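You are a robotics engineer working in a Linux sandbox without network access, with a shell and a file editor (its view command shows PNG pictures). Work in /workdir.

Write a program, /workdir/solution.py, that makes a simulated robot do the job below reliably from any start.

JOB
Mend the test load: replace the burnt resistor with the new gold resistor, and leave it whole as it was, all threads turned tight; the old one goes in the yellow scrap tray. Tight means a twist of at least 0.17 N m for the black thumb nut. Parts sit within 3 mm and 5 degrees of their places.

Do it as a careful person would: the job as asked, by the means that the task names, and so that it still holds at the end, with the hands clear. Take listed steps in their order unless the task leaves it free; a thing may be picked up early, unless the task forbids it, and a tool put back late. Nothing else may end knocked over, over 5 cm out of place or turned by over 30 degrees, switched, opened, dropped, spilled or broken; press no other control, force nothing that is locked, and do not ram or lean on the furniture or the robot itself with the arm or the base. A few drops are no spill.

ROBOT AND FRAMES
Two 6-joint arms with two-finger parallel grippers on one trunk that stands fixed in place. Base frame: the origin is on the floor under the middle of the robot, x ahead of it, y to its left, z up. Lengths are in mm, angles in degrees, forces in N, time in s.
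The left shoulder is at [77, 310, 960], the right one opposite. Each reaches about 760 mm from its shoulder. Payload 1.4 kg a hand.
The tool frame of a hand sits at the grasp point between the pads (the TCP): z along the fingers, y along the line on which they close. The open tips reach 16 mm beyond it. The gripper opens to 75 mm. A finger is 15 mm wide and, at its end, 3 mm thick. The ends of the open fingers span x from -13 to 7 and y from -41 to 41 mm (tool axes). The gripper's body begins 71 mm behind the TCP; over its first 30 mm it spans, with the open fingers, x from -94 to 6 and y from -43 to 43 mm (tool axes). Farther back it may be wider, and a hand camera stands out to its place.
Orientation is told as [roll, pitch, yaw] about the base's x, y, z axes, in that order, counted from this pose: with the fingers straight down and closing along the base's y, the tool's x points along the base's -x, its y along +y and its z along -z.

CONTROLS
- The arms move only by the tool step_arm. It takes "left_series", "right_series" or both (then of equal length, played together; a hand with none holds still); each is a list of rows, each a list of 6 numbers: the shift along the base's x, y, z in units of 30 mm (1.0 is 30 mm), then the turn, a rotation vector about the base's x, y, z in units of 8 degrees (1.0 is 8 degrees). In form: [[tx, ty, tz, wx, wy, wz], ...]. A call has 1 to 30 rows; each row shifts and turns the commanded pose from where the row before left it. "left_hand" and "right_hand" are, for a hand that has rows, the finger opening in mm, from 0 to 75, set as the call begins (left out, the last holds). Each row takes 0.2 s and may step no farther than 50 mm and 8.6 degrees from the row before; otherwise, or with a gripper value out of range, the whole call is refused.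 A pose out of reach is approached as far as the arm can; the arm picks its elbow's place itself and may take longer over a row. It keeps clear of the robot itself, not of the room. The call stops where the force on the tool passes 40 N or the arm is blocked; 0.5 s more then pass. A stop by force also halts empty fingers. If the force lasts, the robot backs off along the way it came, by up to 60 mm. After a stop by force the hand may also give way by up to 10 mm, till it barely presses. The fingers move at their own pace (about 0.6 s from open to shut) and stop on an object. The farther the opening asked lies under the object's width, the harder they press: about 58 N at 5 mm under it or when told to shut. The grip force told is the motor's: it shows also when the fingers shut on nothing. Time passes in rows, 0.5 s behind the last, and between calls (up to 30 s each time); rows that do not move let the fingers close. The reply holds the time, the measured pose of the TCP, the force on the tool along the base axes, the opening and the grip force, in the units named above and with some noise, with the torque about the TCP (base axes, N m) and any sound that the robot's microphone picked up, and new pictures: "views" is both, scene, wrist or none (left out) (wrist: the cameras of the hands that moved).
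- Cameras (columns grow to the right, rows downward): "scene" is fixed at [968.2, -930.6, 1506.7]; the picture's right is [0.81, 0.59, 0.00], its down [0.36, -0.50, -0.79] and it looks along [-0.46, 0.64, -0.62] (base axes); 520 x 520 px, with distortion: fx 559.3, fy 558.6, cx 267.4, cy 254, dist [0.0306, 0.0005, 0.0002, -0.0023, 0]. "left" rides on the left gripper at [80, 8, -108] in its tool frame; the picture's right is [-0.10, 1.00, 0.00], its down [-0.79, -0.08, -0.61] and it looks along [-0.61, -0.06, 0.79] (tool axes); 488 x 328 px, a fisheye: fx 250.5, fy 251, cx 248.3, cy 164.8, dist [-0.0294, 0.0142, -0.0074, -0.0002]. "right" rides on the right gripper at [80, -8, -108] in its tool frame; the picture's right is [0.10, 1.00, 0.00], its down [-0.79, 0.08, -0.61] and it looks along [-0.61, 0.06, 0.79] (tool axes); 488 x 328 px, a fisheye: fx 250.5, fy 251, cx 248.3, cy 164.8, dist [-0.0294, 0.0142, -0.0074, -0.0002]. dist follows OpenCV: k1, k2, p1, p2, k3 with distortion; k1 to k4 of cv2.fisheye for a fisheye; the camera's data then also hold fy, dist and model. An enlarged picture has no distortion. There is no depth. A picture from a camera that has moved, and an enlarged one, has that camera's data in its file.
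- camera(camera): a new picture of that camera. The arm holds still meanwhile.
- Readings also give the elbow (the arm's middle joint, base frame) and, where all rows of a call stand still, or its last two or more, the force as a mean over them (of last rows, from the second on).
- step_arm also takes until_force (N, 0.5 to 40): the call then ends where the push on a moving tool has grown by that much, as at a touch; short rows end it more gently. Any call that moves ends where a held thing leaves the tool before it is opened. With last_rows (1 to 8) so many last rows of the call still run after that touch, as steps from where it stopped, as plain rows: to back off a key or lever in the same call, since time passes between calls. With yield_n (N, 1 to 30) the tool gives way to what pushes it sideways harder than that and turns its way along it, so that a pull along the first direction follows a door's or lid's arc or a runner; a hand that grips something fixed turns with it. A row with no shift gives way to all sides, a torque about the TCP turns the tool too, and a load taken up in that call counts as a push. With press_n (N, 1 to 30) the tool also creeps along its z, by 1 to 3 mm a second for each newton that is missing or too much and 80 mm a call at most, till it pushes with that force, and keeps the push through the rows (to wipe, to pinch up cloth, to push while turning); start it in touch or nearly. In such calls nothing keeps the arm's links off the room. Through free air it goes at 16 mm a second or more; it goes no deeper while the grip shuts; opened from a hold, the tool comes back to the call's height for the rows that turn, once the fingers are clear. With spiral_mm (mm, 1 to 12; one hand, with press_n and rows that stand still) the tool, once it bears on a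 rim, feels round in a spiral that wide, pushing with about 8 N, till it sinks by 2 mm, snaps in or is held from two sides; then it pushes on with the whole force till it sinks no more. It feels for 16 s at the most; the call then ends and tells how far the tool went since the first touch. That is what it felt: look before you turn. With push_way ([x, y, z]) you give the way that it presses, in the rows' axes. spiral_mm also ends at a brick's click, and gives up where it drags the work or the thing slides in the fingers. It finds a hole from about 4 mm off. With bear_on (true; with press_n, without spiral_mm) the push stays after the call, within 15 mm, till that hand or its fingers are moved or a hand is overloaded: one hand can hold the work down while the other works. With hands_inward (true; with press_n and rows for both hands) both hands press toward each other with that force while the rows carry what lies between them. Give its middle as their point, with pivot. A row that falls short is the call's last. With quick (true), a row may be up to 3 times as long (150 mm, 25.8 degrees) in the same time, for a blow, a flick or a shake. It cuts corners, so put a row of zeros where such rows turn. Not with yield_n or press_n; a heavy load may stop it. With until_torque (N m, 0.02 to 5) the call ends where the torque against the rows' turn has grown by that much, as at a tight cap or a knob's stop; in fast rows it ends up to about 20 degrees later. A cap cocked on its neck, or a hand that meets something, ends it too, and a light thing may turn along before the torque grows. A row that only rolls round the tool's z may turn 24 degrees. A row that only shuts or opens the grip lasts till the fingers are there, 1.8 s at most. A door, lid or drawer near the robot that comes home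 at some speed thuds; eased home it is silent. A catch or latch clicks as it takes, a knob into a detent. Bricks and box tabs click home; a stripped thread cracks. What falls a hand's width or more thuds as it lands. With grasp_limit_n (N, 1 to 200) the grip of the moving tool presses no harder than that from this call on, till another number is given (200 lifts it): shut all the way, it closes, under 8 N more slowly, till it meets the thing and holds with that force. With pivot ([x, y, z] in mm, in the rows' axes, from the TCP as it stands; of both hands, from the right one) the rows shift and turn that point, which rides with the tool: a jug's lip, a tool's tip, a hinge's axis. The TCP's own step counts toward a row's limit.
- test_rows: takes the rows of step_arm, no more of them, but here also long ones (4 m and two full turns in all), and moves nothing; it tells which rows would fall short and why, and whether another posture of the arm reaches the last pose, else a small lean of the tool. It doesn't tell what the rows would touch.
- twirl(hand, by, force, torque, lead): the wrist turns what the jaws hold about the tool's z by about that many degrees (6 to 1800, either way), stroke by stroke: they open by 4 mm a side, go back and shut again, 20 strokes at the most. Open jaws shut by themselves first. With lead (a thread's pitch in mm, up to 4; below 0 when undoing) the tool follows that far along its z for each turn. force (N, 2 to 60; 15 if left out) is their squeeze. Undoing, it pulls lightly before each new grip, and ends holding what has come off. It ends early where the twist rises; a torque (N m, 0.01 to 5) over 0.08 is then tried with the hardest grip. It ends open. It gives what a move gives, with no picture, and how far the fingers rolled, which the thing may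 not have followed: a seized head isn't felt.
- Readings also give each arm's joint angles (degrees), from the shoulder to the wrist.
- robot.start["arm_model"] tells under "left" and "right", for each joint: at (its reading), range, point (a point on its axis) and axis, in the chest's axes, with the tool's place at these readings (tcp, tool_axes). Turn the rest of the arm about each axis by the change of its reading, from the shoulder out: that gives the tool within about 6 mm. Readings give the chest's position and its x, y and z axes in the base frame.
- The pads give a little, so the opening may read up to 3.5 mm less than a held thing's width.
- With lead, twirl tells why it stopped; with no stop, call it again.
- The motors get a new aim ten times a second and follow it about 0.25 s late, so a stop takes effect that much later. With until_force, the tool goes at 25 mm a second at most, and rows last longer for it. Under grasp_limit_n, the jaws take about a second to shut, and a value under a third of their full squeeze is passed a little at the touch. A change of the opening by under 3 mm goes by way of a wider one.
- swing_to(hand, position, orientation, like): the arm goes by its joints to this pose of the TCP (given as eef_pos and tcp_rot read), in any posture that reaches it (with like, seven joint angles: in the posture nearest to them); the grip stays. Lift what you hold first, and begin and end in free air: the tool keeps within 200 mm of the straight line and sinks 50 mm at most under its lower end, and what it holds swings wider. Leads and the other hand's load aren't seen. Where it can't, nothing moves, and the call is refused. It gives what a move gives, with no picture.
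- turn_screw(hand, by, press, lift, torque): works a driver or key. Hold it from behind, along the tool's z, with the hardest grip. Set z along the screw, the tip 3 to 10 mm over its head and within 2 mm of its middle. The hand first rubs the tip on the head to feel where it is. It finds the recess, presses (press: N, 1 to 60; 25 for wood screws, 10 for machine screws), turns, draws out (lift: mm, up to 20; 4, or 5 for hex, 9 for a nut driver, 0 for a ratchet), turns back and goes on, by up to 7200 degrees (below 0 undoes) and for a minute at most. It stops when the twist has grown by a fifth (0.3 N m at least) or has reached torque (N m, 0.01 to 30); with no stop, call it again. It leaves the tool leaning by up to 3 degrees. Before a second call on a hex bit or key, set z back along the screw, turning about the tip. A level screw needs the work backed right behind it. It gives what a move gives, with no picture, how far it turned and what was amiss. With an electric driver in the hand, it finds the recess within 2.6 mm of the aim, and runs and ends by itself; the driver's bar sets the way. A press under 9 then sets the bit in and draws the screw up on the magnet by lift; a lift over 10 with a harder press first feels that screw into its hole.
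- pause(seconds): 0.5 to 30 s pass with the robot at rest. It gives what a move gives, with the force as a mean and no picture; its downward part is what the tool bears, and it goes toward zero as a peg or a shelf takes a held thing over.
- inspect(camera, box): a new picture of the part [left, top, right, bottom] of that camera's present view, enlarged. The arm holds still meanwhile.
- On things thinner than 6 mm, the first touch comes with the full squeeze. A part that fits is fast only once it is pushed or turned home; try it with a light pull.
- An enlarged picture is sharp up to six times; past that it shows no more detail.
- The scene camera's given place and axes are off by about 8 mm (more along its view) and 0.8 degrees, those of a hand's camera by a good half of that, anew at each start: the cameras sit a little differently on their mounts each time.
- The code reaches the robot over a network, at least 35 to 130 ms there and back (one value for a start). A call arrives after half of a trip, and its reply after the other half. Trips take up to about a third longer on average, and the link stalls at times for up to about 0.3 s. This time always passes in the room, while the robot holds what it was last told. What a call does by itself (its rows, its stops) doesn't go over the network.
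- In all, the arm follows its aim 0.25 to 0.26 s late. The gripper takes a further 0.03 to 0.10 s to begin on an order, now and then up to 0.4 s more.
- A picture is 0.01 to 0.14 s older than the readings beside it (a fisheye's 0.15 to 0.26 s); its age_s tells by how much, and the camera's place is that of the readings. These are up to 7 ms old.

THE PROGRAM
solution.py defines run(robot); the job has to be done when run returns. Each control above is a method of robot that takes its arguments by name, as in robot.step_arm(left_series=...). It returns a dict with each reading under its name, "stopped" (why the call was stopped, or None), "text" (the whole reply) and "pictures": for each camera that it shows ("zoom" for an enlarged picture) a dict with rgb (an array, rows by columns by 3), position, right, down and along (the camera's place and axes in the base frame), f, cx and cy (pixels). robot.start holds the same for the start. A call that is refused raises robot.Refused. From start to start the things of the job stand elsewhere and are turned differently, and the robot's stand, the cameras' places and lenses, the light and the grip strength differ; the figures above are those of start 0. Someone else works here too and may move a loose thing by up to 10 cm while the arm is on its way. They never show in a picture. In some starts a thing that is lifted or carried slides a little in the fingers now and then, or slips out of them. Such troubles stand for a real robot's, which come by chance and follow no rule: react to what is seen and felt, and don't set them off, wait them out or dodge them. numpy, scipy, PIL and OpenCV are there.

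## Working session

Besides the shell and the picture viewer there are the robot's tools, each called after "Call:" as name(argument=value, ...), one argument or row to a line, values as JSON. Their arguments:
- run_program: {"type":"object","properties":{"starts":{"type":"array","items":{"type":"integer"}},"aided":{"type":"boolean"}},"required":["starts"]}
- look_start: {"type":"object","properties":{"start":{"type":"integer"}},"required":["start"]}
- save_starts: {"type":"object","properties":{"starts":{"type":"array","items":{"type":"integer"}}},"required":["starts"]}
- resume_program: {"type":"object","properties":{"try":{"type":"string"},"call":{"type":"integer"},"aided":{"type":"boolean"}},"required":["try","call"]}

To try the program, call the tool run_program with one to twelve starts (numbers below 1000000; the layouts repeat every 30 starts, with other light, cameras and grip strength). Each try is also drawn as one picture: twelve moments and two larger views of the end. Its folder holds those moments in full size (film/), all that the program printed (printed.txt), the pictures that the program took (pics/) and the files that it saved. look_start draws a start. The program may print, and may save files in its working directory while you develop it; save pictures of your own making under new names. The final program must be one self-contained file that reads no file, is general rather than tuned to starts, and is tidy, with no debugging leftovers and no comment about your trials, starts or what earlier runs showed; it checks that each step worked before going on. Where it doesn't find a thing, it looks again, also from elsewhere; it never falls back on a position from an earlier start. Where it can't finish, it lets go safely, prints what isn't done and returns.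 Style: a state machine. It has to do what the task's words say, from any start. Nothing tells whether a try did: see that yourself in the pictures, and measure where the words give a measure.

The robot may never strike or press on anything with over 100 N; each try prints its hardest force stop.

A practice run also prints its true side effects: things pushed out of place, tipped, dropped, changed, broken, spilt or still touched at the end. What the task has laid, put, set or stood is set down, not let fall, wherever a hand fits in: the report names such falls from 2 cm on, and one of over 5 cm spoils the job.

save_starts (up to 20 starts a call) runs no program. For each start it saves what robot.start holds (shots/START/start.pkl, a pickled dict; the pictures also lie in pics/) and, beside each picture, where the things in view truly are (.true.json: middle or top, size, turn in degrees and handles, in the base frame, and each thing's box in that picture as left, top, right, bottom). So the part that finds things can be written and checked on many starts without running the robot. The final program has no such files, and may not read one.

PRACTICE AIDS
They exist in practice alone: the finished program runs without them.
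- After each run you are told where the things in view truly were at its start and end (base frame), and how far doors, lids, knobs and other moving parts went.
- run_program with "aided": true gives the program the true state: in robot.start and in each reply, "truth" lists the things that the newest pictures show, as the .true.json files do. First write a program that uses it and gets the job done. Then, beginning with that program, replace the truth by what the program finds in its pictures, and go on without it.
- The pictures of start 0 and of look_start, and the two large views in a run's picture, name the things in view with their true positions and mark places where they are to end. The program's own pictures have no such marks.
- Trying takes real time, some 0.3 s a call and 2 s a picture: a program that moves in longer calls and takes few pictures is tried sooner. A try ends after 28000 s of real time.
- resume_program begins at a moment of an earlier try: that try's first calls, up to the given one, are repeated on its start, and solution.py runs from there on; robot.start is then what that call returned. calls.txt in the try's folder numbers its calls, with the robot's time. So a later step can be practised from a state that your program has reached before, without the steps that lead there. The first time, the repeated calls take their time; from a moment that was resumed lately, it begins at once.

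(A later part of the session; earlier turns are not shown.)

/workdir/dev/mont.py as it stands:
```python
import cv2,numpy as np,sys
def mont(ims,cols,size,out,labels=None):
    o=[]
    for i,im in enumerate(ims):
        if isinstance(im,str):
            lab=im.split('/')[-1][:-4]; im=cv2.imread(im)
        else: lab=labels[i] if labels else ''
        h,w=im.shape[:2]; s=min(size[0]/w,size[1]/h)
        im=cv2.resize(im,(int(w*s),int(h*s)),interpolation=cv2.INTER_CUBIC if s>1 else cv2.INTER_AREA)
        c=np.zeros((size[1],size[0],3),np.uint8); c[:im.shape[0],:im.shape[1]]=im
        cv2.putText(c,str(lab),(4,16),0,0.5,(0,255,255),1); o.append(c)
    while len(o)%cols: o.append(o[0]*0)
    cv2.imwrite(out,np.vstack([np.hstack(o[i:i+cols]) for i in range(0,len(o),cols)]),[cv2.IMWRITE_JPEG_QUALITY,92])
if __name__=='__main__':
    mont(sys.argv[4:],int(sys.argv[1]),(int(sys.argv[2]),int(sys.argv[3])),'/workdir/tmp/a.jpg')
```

View /workdir/runs/025_start143/film.png

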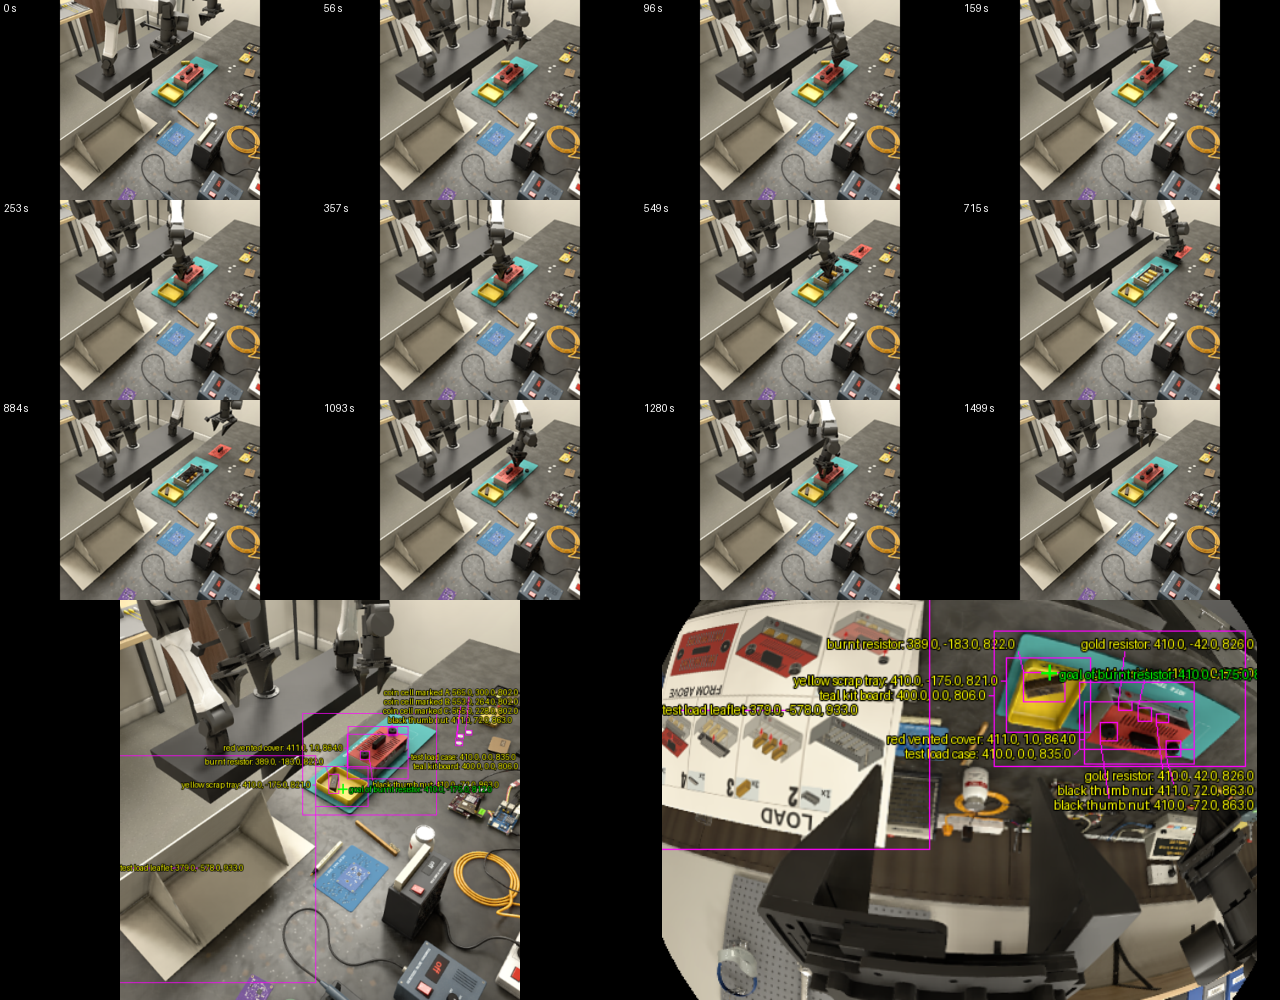

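View /workdir/runs/025_start138/film.png

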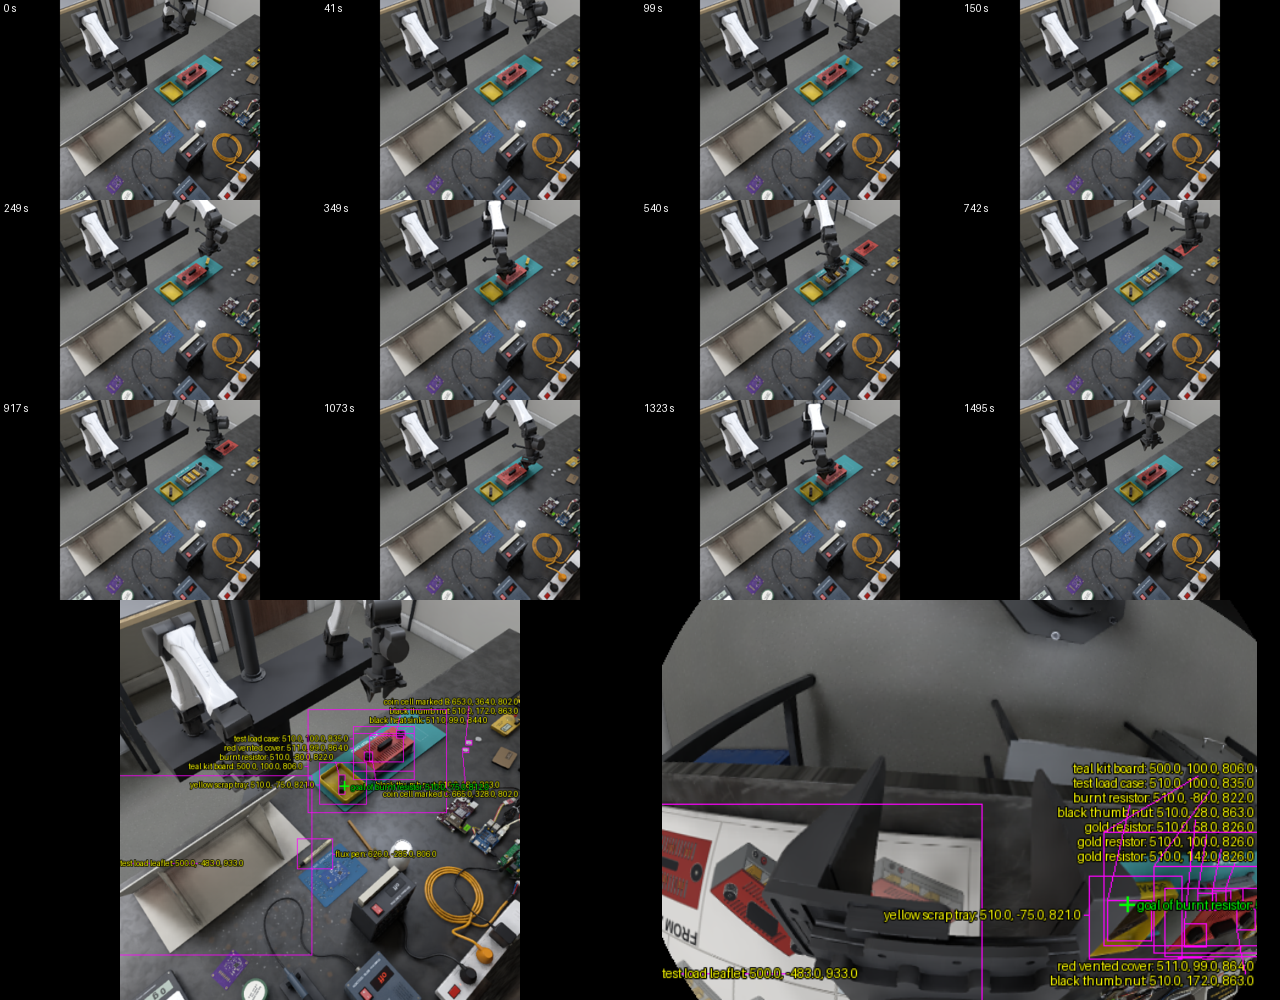

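```bash
cd /workdir && cat src/i_job.py
```

```text
# ------------------------------------------------------------------ the job

Step = namedtuple("Step", "words state part", defaults=[None])

RIGHT_REST = np.array([240.0, -310.0, 1100.0])    # in the base frame
CASE_LOOKOUTS = ((330, 130), (330, -20), (420, 60), (260, 250), (260, -100))    # in the base frame
NUDGES = ((0, 0), (1.5, 0), (-1.5, 0), (0, 1), (0, -1), (3, 0), (-3, 0))    # along and across the camera's view
LIGHT_GRIP, FIRM_GRIP, HARD_GRIP = 14, 40, 60
TIGHT = 0.17
TRIES = 10


class Job:
    """The state machine. Each state is a method that returns the next; each step of the agenda names its first."""

    def __init__(self, robot):
        self.arm, self.right = Arm(robot, "left"), Arm(robot, "right")
        self.mishaps = Setback, robot.Refused, ValueError, cv2.error
        self.bench = bench = Bench(self.arm)
        self.agenda = [Step("move the right hand out of the way", self.make_room),
                       Step("find the case", self.find_case),
                       Step("calibrate hand and camera", self.calibrate),
                       Step("find the scrap tray", self.find_tray),
                       Step("find the new resistor and lay it face up", self.lay_face_up, bench.spare),
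                       *(Step(f"take off the {part.name}", self.take_out, part) for part in (*bench.nuts, bench.cover)),
                       Step("find the burnt resistor", self.find_burnt),
                       Step("take out the heat sink", self.take_out, bench.sink),
                       Step("read the labels", self.read_labels),
                       Step("put the burnt resistor in the scrap tray", self.scrap, bench.burnt),
                       *(Step(f"fit the {part.name}", self.put_in, part)
                         for part in (bench.spare, bench.sink, bench.cover, *bench.nuts)),
                       Step("take the hand clear", self.withdraw)]
        self.tries = 0
        self.goals = self.goal = self.way = self.swing = None

    @property
    def part(self):
        return self.agenda[0].part

    @property
    def poised(self):
        """The tool pose from which the fingers come down on the part."""
        return pose(self.way.retreat) @ self.part.place @ inverse(self.way.hold)

    def nudged(self, place):
        """A pose, and then others a little beside it."""
        turn = rot([0, 0, hand_angles(self.arm.tool)[0]])
        return [pose(turn @ [*nudge, 0]) @ place for nudge in NUDGES]

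    def run(self):
        state = self.begin
        while state:
            try:
                state = state()
            except self.mishaps as mishap:
                print(f"Could not {self.agenda[0].words}: {mishap}")
                self.tries += 1
                state = self.recover if self.tries <= TRIES else self.give_up

    def begin(self):
        """Starts the present step, or starts it anew."""
        self.tries += 1 / 4
        return self.agenda[0].state if self.tries <= TRIES else self.give_up

    def finish(self):
        del self.agenda[0]
        self.tries, self.goal = 0, None
        return self.begin if self.agenda else None

    # ---- getting ready

    def make_room(self):
        """Lifts the right hand over all that stands on the bench and draws it back, unless it hangs low and far off."""
        right = self.right
        if length(right.point - RIGHT_REST) > 50 and (right.point[1] > -285 or right.point[2] > 950):
            right.go(right.above(right.tool, RIGHT_REST[2] - right.point[2]), hand_at(RIGHT_REST, 0, 30))
        return self.finish

    def find_case(self):
        """Finds the red cover and sets the work frame by it."""
        arm, calibration = self.arm, self.arm.calibration
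        height = apply(self.arm.chain.tool, GRIP_POINT)[2]
        spots = [np.array([x, y, height]) for x, y in CASE_LOOKOUTS]
        for _ in range(2 * len(spots)):
            if not spots:
                break
            spot = spots.pop(0)
            arm.go(arm.over(spot, -arm.bearing(spot)), opening=0)
            view = arm.look()
            red = is_red(*cv2.GaussianBlur(view.image, (0, 0), .8).transpose(2, 0, 1)[:3])
            for patch in patches(cv2.morphologyEx(red.astype(np.uint8), cv2.MORPH_CLOSE, None))[:1]:
                middle, size, yaw = outline_of(view.on_plane(patch[:, ::-1], view.eye[2] - 300), COVER)
                scale = np.ptp(COVER.corners[:, 1]) / max(size[1], 1)
                guess = flat(*(view.eye + (np.r_[middle, view.eye[2] - 300] - view.eye) * scale), yaw)
                fit = view.fit(COVER, guess, [20, 20, 30, 6, 6, 6], reach=12)
                fit = view.fit(COVER, fit.pose, [20, 20, 30, 6, 6, 6], search=10, reach=3)
                if fit.support > .75 and fit.count > 220:
                    calibration.origin = inverse(flat(*(fit.pose[:3, 3] - COVER_SEAT * UP), heading(fit.pose)))
                    calibration.learn(calibration.place(view), fit._replace(pose=calibration.origin @ fit.pose),
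                                      self.bench.cover.seat)
                    return self.finish
                if len(patch) > 400 and .5 < scale < 2 and length(guess[:2, 3] - [70, 0] - spot[:2]) > 60:
                    spots.insert(0, np.r_[guess[:2, 3] - [70, 0], height])
        raise Setback("no red cover is to be seen")

    def calibrate(self):
        """Looks at the case from several sides, and at the fingertips against the bare board."""
        arm, calibration = self.arm, self.arm.calibration
        for point, turn in (((-20, 40, 170), 15), ((-10, 60, 135), -45), ((-30, -20, 135), 40)):
            arm.go(arm.over(np.array(point, float), turn), opening=60)
            self.bench.sight_case(16)
        tips = fingertip_shape(60)
        for point in ((-50, 160, 70), (-50, 200, 70), (-10, 150, 70), (-10, 200, 70)):
            arm.go(raised(arm.tool, max(120 - arm.point[2], 0)), *(raised(arm.over(np.array(point, float)), h) for h in (50, 0)))
            view = arm.look_at(apply(arm.tool, tips.corners), 20)
            view.camera, view.tool, view.hand = calibration.nominal_mount, np.eye(4), Shape([])
            fit = best(view.fit(tips, pose(depth * unit(GRIP_POINT - view.eye)), [8, 8, 8, .4, .4, .4], search=14)
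                       for depth in range(-18, 19, 6))
            if fit.support > .7:
                calibration.camera_shift = GRIP_POINT - apply(fit.pose, GRIP_POINT)
                calibration.update()
                arm.go(raised(arm.tool, 60), arm.over(np.array([-40.0, 40, 135])))
                self.bench.sight_case(12)
                return self.finish
        raise Setback("the fingertips do not show clearly")

    def find_tray(self):
        self.bench.find(self.bench.tray, (-20, -130))
        return self.finish

    def find_burnt(self):
        self.bench.look_down_on((-10, 0), 130, square=True)
        self.bench.read_sockets()
        return self.finish

    def read_labels(self):
        self.bench.look_down_on((10, 0), 110, square=True)
        self.bench.read_label()
        return self.finish

    # ---- what is to be done with a part

    def lay_face_up(self):
        """Rolls the resistor over if it lies on a side. That takes room, and so comes before all other parts."""
        part, bench = self.part, self.bench
        bench.locate(part)
        return self.finish if tilt(part.place) < 45 else self.plan_parking

    def take_out(self):
        part, bench = self.part, self.bench
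        bench.locate(part)
        if self.goal is not None and length((part.place - self.goal)[:3, 3]) < 30 and tilt(part.place) < 10:
            return self.finish
        return self.unscrew if part.shape is NUT and part.seated else self.plan_parking

    def scrap(self):
        part, bench = self.part, self.bench
        bench.locate(part)
        if not part.seated:
            bench.locate(bench.tray)
            if bench.is_in_tray(part.place) and (length(part.tipping(part.place)) < 15 or self.tries > 3):
                return self.finish
        self.goals = bench.tray_places()
        self.way, _ = bench.choose(part, bench.ways_to_hold(part), self.goals)
        return self.approach if self.way else self.plan_parking

    def put_in(self):
        part, bench = self.part, self.bench
        bench.locate(part)
        turns = range(0, 360, 15) if part.shape is NUT else [0]
        self.goals = [Goal(0, part.seat @ flat(0, 0, 0, turn)) for turn in turns]
        if part.seated and (part is not bench.spare or self.arm.snapped):
            return self.run_down if part.shape is NUT else self.finish
        if part.small and tilt(part.place) > 20:
            return self.plan_parking
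        leans = [Swing(bench, part).lean] if part.shape is NUT else [lean for lean in LEANS if lean > 0]
        ways = [way for way in bench.ways_to_hold(part, leans) if way.grip.opening == part.grips[0].opening and way.cost < 50]
        self.way, _ = bench.choose(part, ways, self.goals)
        return self.approach if self.way else self.plan_parking

    # ---- picking and placing

    def plan_parking(self):
        part, bench = self.part, self.bench
        self.goals = bench.parking(part)
        self.way, _ = bench.choose(part, bench.ways_to_hold(part), self.goals)
        if not self.way:
            raise Setback(f"there is no way to take hold of the {part.name}")
        return self.approach

    def approach(self):
        """Brings the open fingers over the part, and looks whether it still lies as planned."""
        part, bench = self.part, self.bench
        planned = part.place = self.way.place
        part.tried_holds.append(planned @ inverse(self.way.hold))
        for near in (False, True):
            if near:
                self.arm.go(raised(self.poised, 6), step=12)
                self.arm.settle(self.poised, 3)
            else:
                bench.travel(raised(self.poised, 50 - length(self.way.retreat)), self.way.grip.opening)
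            if part.seated:
                bench.sight_case()
            else:
                bench.see(part, 8)
            if max(misfit(part.shape, planned, part.place)) > 10:
                return self.begin
        return self.press_home if part is bench.spare and part.seated else self.grasp

    def grasp(self):
        part, arm = self.part, self.arm
        arm.settle(self.poised)
        if not arm.feel(-length(self.way.retreat), 7, 3, unit(self.way.retreat)):
            raise Setback("the fingers met something")
        arm.shut(FIRM_GRIP)
        part.hold = inverse(arm.tool) @ about(arm.point, self.way.grip.skew * UP) @ part.place
        self.check_hold()
        return self.lift

    def lift(self):
        """Draws the part straight up, without forcing it. A nut by its stud may prove to be on the thread."""
        part, arm = self.part, self.arm
        start, height = arm.tool, part.entry * part.seated + 8
        if part.shape is NUT and length((part.place - part.seat)[:2, 3]) < 15:
            if not self.comes_free(height, 4):
                arm.go(start, step=3)
                self.leave_on_thread()
                return self.begin
        elif not (self.comes_free(height, 12) if part.small and part.seated else arm.feel(height, 4, 7)):
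            raise Setback(f"the {part.name} does not come up")
        part.seated = False
        arm.go(raised(arm.tool, 12), step=6)
        return self.carry

    def comes_free(self, height, give):
        """Draws the held part up, and looks whether it has left the case behind."""
        before = self.bench.height_over_case()
        self.arm.feel(height, 3, give)
        return self.bench.height_over_case() - before > 2.2

    def check_hold(self):
        if abs(self.arm.width - self.way.grip.width) > 4:
            raise Setback(f"the fingers do not hold the {self.part.name}")

    def carry(self):
        part, bench = self.part, self.bench
        self.check_hold()
        if part is bench.burnt:
            bench.locate(bench.tray)
            self.goals = bench.tray_places()
        else:
            with suppress(Setback):
                bench.see(part)
        ways = [self.way._replace(hold=part.hold)]
        _, self.goal = bench.choose(part, ways, self.goals)
        if self.goal is None:
            _, self.goal = bench.choose(part, ways, bench.parking(part))
        if self.goal is None:
            raise Setback(f"there is no place to put the {part.name}")
        to_seat = part.seat is not None and length((self.goal - part.seat)[:3, 3]) < 1
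        if to_seat and part.shape is NUT:
            return self.start_thread
        bench.travel(raised(self.goal, part.entry + 20 if to_seat else 30) @ inverse(part.hold))
        self.check_hold()
        return self.insert if to_seat else self.set_down

    def set_down(self):
        """Lowers the part till it rests."""
        part, bench, arm = self.part, self.bench, self.arm
        if bench.is_in_tray(self.goal):
            before = bench.tray.place
            bench.see(bench.tray, 8)
            self.goal = bench.tray.place @ inverse(before) @ self.goal
        else:
            with suppress(Setback):
                bench.see(part)
        tool = self.goal @ inverse(part.hold)
        part.tried_places.append(self.goal)
        arm.go(raised(tool, 28), step=8)
        if not arm.feel(tool[2, 3] + 11 - arm.tool[2, 3], 9, 4.5):
            raise Setback("something lies in the way")
        if arm.feel(-25, 2.5, 2.5):
            raise Setback("there is no ground under the part")
        return self.let_go

    def align(self, target):
        """Brings the held part to a pose over the case, looking at both."""
        part, bench = self.part, self.bench
        for attempt in range(7):
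            self.check_hold()
            bench.sight_case()
            bench.see(part)
            if part.shape is NUT:
                target = pose(target[:3, 3], rot([0, 0, heading(part.place)]))
            sideways, upward = misfit(part.shape, part.place, target)
            if attempt and sideways < .65 + .15 * attempt and upward < 2.5:
                return
            correction = difference(part.place, raised(target, 2 * (upward > 8))) * (1 if attempt < 2 else .65)
            self.arm.settle(moved(part.place, correction) @ inverse(part.hold), .55)
        raise Setback(f"the {part.name} does not come into line")

    def insert(self):
        """Lowers the part into its seat; where it catches, tries a little to the side."""
        part, arm = self.part, self.arm
        snaps = part is self.bench.spare
        for attempt, target in enumerate(self.nudged(raised(self.goal, part.entry + 4))):
            self.align(target)
            above = arm.tool
            arm.feel(-part.entry - 20, 2.5, 3)
            gap = self.bench.where(part)[2, 3] - self.goal[2, 3]
            if (arm.snapped or gap < 1.2 + attempt / 4) if snaps else gap < 2.8:
                part.seated = snaps
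                return self.let_go
            arm.relax()
            arm.feel(above[2, 3] - arm.tool[2, 3], 4, 7)
        raise Setback(f"the {part.name} does not go in")

    def let_go(self):
        """Opens the fingers. A resistor in its socket is let go under the push, as easing that may pull it out."""
        part, arm = self.part, self.arm
        if not part.seated:
            arm.relax()
        held = self.bench.where(part)
        lying = raised(part.levelled(held), part.bottom(held) - part.bottom(part.levelled(held)))
        part.place, part.hold, part.looks = part.seat if part.seated else lying, None, []
        part.tried_places.append(lying)
        arm.open(self.way.grip.opening)
        arm.go(raised(arm.tool, 30), step=10)
        return self.begin

    def press_home(self):
        """Presses on the resistor with shut fingers till its socket snaps; if it doesn't, the resistor is set in anew."""
        arm, above = self.arm, self.poised
        arm.shut(FIRM_GRIP)
        arm.settle(above)
        arm.feel(-22, 2, 9)
        arm.go(above, step=4)
        if arm.snapped:
            return self.begin
        arm.open(self.way.grip.opening)
        return self.grasp

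    # ---- the nuts

    def unscrew(self):
        """Turns the nut, stroke by stroke, till it lifts off."""
        nut, swing = self.part, Swing(self.bench, self.part)
        self.goals, ends = self.bench.parking(nut), (swing.low, swing.high)
        swing.measure(*ends, nut.rise + 6, swing.grip.opening)
        if nut.rise:
            nut.rise = swing.rise_seen()
        self.arm.go(swing.at(swing.low, nut.rise), step=4)
        needed = swing.strokes(THREAD_LENGTH - nut.rise + .15)
        for count in range(needed + swing.strokes(2)):
            swing.stroke(*ends, LIGHT_GRIP if count else HARD_GRIP)
            if count >= needed and self.takes_off(swing):
                return self.carry
            swing.back(*ends, count % 4 == 0)
        raise Setback("the nut does not come off")

    def takes_off(self, swing):
        """Tries the nut with a light pull, and keeps it if it leaves the stud."""
        nut, arm = self.part, self.arm
        start, hold = arm.tool, inverse(arm.tool) @ flat(*self.bench.where(nut)[:3, 3], heading(arm.tool) + 90)
        arm.shut(FIRM_GRIP)
        if not self.comes_free(8, 4):
            arm.go(start, step=3)
            return False
        self.way, nut.hold, nut.seated, nut.rise = Way(0, swing.grip, hold), hold, False, THREAD_LENGTH
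        arm.go(raised(arm.tool, 6), step=6)
        return True

    def start_thread(self):
        """Sets the nut on its stud, gives it a first turn and tries whether it holds."""
        nut, arm, bench = self.part, self.arm, self.bench
        swing = Swing(bench, nut, [round(hand_angles(inverse(nut.hold))[1])])
        if swing.span < LEAST_SWING:
            self.goals = bench.parking(nut)
            return self.carry
        top = THREAD_LENGTH + 6
        bench.travel(swing.at(swing.high, top + 14))
        bench.sight_stud(nut)
        swing.measure(swing.high, swing.low, top + 5)
        for target in self.nudged(raised(nut.seat, top)):
            self.align(target)
            swing.sight(swing.high)
            swing.hand = inverse(flat(*nut.seat[:2, 3], nut.place[2, 3], swing.high)) @ arm.tool
            arm.feel(-top, 1.5, 2)
            nut.rise = THREAD_LENGTH - swing.advance
            arm.play(swing.arc(swing.high, swing.low, (THREAD_LENGTH - 2, nut.rise - 2), 8))
            arm.relax()
            if not self.takes_off(swing):
                self.leave_on_thread()
                return self.begin
            arm.go(swing.at(swing.low, top + 5), swing.at(swing.high, top + 5))
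        raise Setback("the thread does not take")

    def leave_on_thread(self):
        nut, arm = self.part, self.arm
        arm.relax()
        nut.place, nut.hold, nut.seated = raised(nut.seat, nut.rise), None, True
        arm.open(nut.grips[0].opening)
        arm.go(arm.above(arm.tool, 30), step=10)

    def run_down(self):
        """Turns the nut down in long strokes, to just short of its seat."""
        nut, arm = self.part, self.arm
        self.swing = swing = Swing(self.bench, nut)
        ends = swing.high, swing.low
        swing.measure(*ends, nut.rise + 6, swing.grip.opening)
        arm.go(swing.at(swing.high, nut.rise), step=4)
        for count in range(swing.strokes(nut.rise - .1)):
            swing.stroke(*ends, LIGHT_GRIP)
            swing.back(*ends, count % 4 == 0)
        rise = swing.rise_seen()
        if rise < 3.5:
            return self.tighten
        nut.rise = rise - 2
        arm.go(swing.at(swing.high, rise), step=4)
        if self.takes_off(swing):
            return self.carry
        raise Setback("the nut does not go down")

    def tighten(self):
        """Turns the nut on in small steps till the twist, less the joints' friction, is twice well over what is asked."""
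        arm, swing = self.arm, self.swing
        self.part.rise, friction, tight = 0.0, [], 0
        for _ in range(swing.strokes(3.5)):
            yaw, twist = swing.high - 6, 0.0
            arm.play([swing.at(swing.high, 0), swing.at(yaw, 0)])
            friction.append(max(swing.twist(), .05))
            arm.shut(HARD_GRIP)
            while yaw > swing.low:
                yaw = max(yaw - (5 if twist > TIGHT / 2 or yaw > swing.high - 12 else 12), swing.low)
                arm.play([swing.at(yaw, 0)])
                twist = swing.twist() - np.mean(friction)
                tight = tight + 1 if twist > 1.6 * TIGHT else 0
                if tight == 2:
                    self.leave_on_thread()
                    return self.finish
            swing.back(swing.high, swing.low, True)
        raise Setback("the nut does not get tight")

    # ---- ends and setbacks

    def withdraw(self):
        self.bench.look_down_on((-20, 0), 190)
        print("The test load is mended.")
        return self.finish

    def recover(self):
        """Goes on with a part that is still held and free; else lets go, backs off and starts the step anew."""
        part, arm = self.part, self.arm
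        arm.relax()
        if part and part.hold is not None:
            on_stud = part.shape is NUT and length((self.bench.where(part) - part.seat)[:3, 3]) < part.entry + 1
            if abs(arm.width - self.way.grip.width) <= 4 and not on_stud and arm.feel(part.entry + 8, 4, 7):
                part.seated = False
                return self.carry
            arm.relax()
            part.place, part.hold = self.bench.where(part), None
        if part and not part.seated:
            part.lost = True
        if arm.squeeze > 3:
            arm.open(min(arm.width + 14, 75))
        arm.go(arm.above(arm.tool, min(130 - arm.point[2], 50)), step=10)
        return self.begin

    def give_up(self):
        """Sets down what is held, takes the hand clear and tells what is left undone."""
        part, arm = self.part, self.arm
        if part and part.hold is not None:
            with suppress(*self.mishaps):
                _, goal = self.bench.choose(part, [self.way._replace(hold=part.hold)], self.bench.parking(part))
                if goal is not None:
                    self.bench.travel(raised(goal, 15) @ inverse(part.hold))
            with suppress(*self.mishaps):
                arm.feel(-arm.point[2], 3, 3)
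        for move in (arm.relax, lambda: arm.open(min(arm.width + 14, 75)), lambda: arm.go(arm.above(arm.tool, 60), step=10)):
            with suppress(*self.mishaps):
                move()
        print("Not done: " + "; ".join(step.words for step in self.agenda))


def run(robot):
    Job(robot).run()
```

```bash
cd /workdir && cat tmp/mont.py; for s in 134 138 139 140 143; do echo == $s; cat runs/025_start$s/printed.txt; ls runs/025_start$s/pics | wc -l; done; ls runs/025_start138/pics | head -8; cat runs/025_start138/pics/$(ls runs/025_start138/pics | grep zoom | grep json | head -1); grep -v "step_arm$\|inspect$" runs/025_start138/calls.txt | head -20
```

```text
import sys,glob,os
from PIL import Image,ImageDraw
run=sys.argv[1]; want=list(map(int,sys.argv[2:]))
calls=[int(l.split()[0]) for l in open(f'runs/{run}/calls.txt') if l.split()[-1] in('inspect','camera')]
files=[f for f in sorted(glob.glob(f'runs/{run}/pics/*.png')) if not os.path.basename(f).startswith('000')]
print(len(calls),len(files)); m=dict(zip(calls,files))
W,H=420,300; cols=3
out=Image.new('RGB',(W*cols,H*((len(want)+cols-1)//cols)))
for i,n in enumerate(want):
    im=Image.open(m[n]).convert('RGB'); im.thumbnail((W,H)); ImageDraw.Draw(im).text((4,4),str(n),fill='yellow'); out.paste(im,(i%cols*W,i//cols*H))
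out.save('tmp/a.jpg',quality=90)
== 134
Could not fit the cover: stopped in row 11 (left hand): the held thing left the tool; the commanded pose is now the measured one
The test load is mended.
360
== 138
Could not fit the new resistor: the fingers do not hold the new resistor
Could not fit the new resistor: stopped in row 2 (left hand): the held thing left the tool; the commanded pose is now the measured one
Could not fit the heat sink: the heat sink does not show where it should be
Could not fit the heat sink: there is no way to take hold of the heat sink
Could not fit the heat sink: there is no way to take hold of the heat sink
The test load is mended.
468
== 139
Could not fit the heat sink: the heat sink does not show where it should be
Could not fit the heat sink: stopped in row 8 (left hand): the held thing left the tool; the commanded pose is now the measured one
The test load is mended.
404
== 140
Could not fit the new resistor: stopped in row 14 (left hand): the held thing left the tool; the commanded pose is now the measured one
The test load is mended.
384
== 143
Could not fit the heat sink: stopped in row 4 (left hand): the held thing left the tool; the commanded pose is now the measured one
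Could not fit the heat sink: the case does not show where it should be
Could not fit the cover: stopped in row 8 (left hand): the held thing left the tool; the commanded pose is now the measured one
Could not fit the right thumb nut: the nut does not go down
The test load is mended.
446
000_left.json
000_left.png
000_right.json
000_right.png
000_scene.json
000_scene.png
002_left.json
002_left.png
{"position": [379.7, 146.2, 1063.8], "right": [0.2392, 0.971, -0.0011], "down": [0.5599, -0.137, 0.8171], "along": [0.7932, -0.1961, -0.5765], "f": 389.9, "cx": 354.1, "cy": 444.0, "age_s": 0.167}2 1.4 s camera
14 18.7 s camera
22 34.5 s camera
30 50.4 s camera
68 103.7 s camera
143 254.6 s camera
234 429.5 s camera
275 480.8 s camera
359 582.7 s camera
416 659.8 s camera
448 703.1 s camera
456 736.2 s camera
461 742.5 s camera
469 783.5 s camera
474 790.6 s camera
494 861.2 s camera
509 901.3 s camera
```

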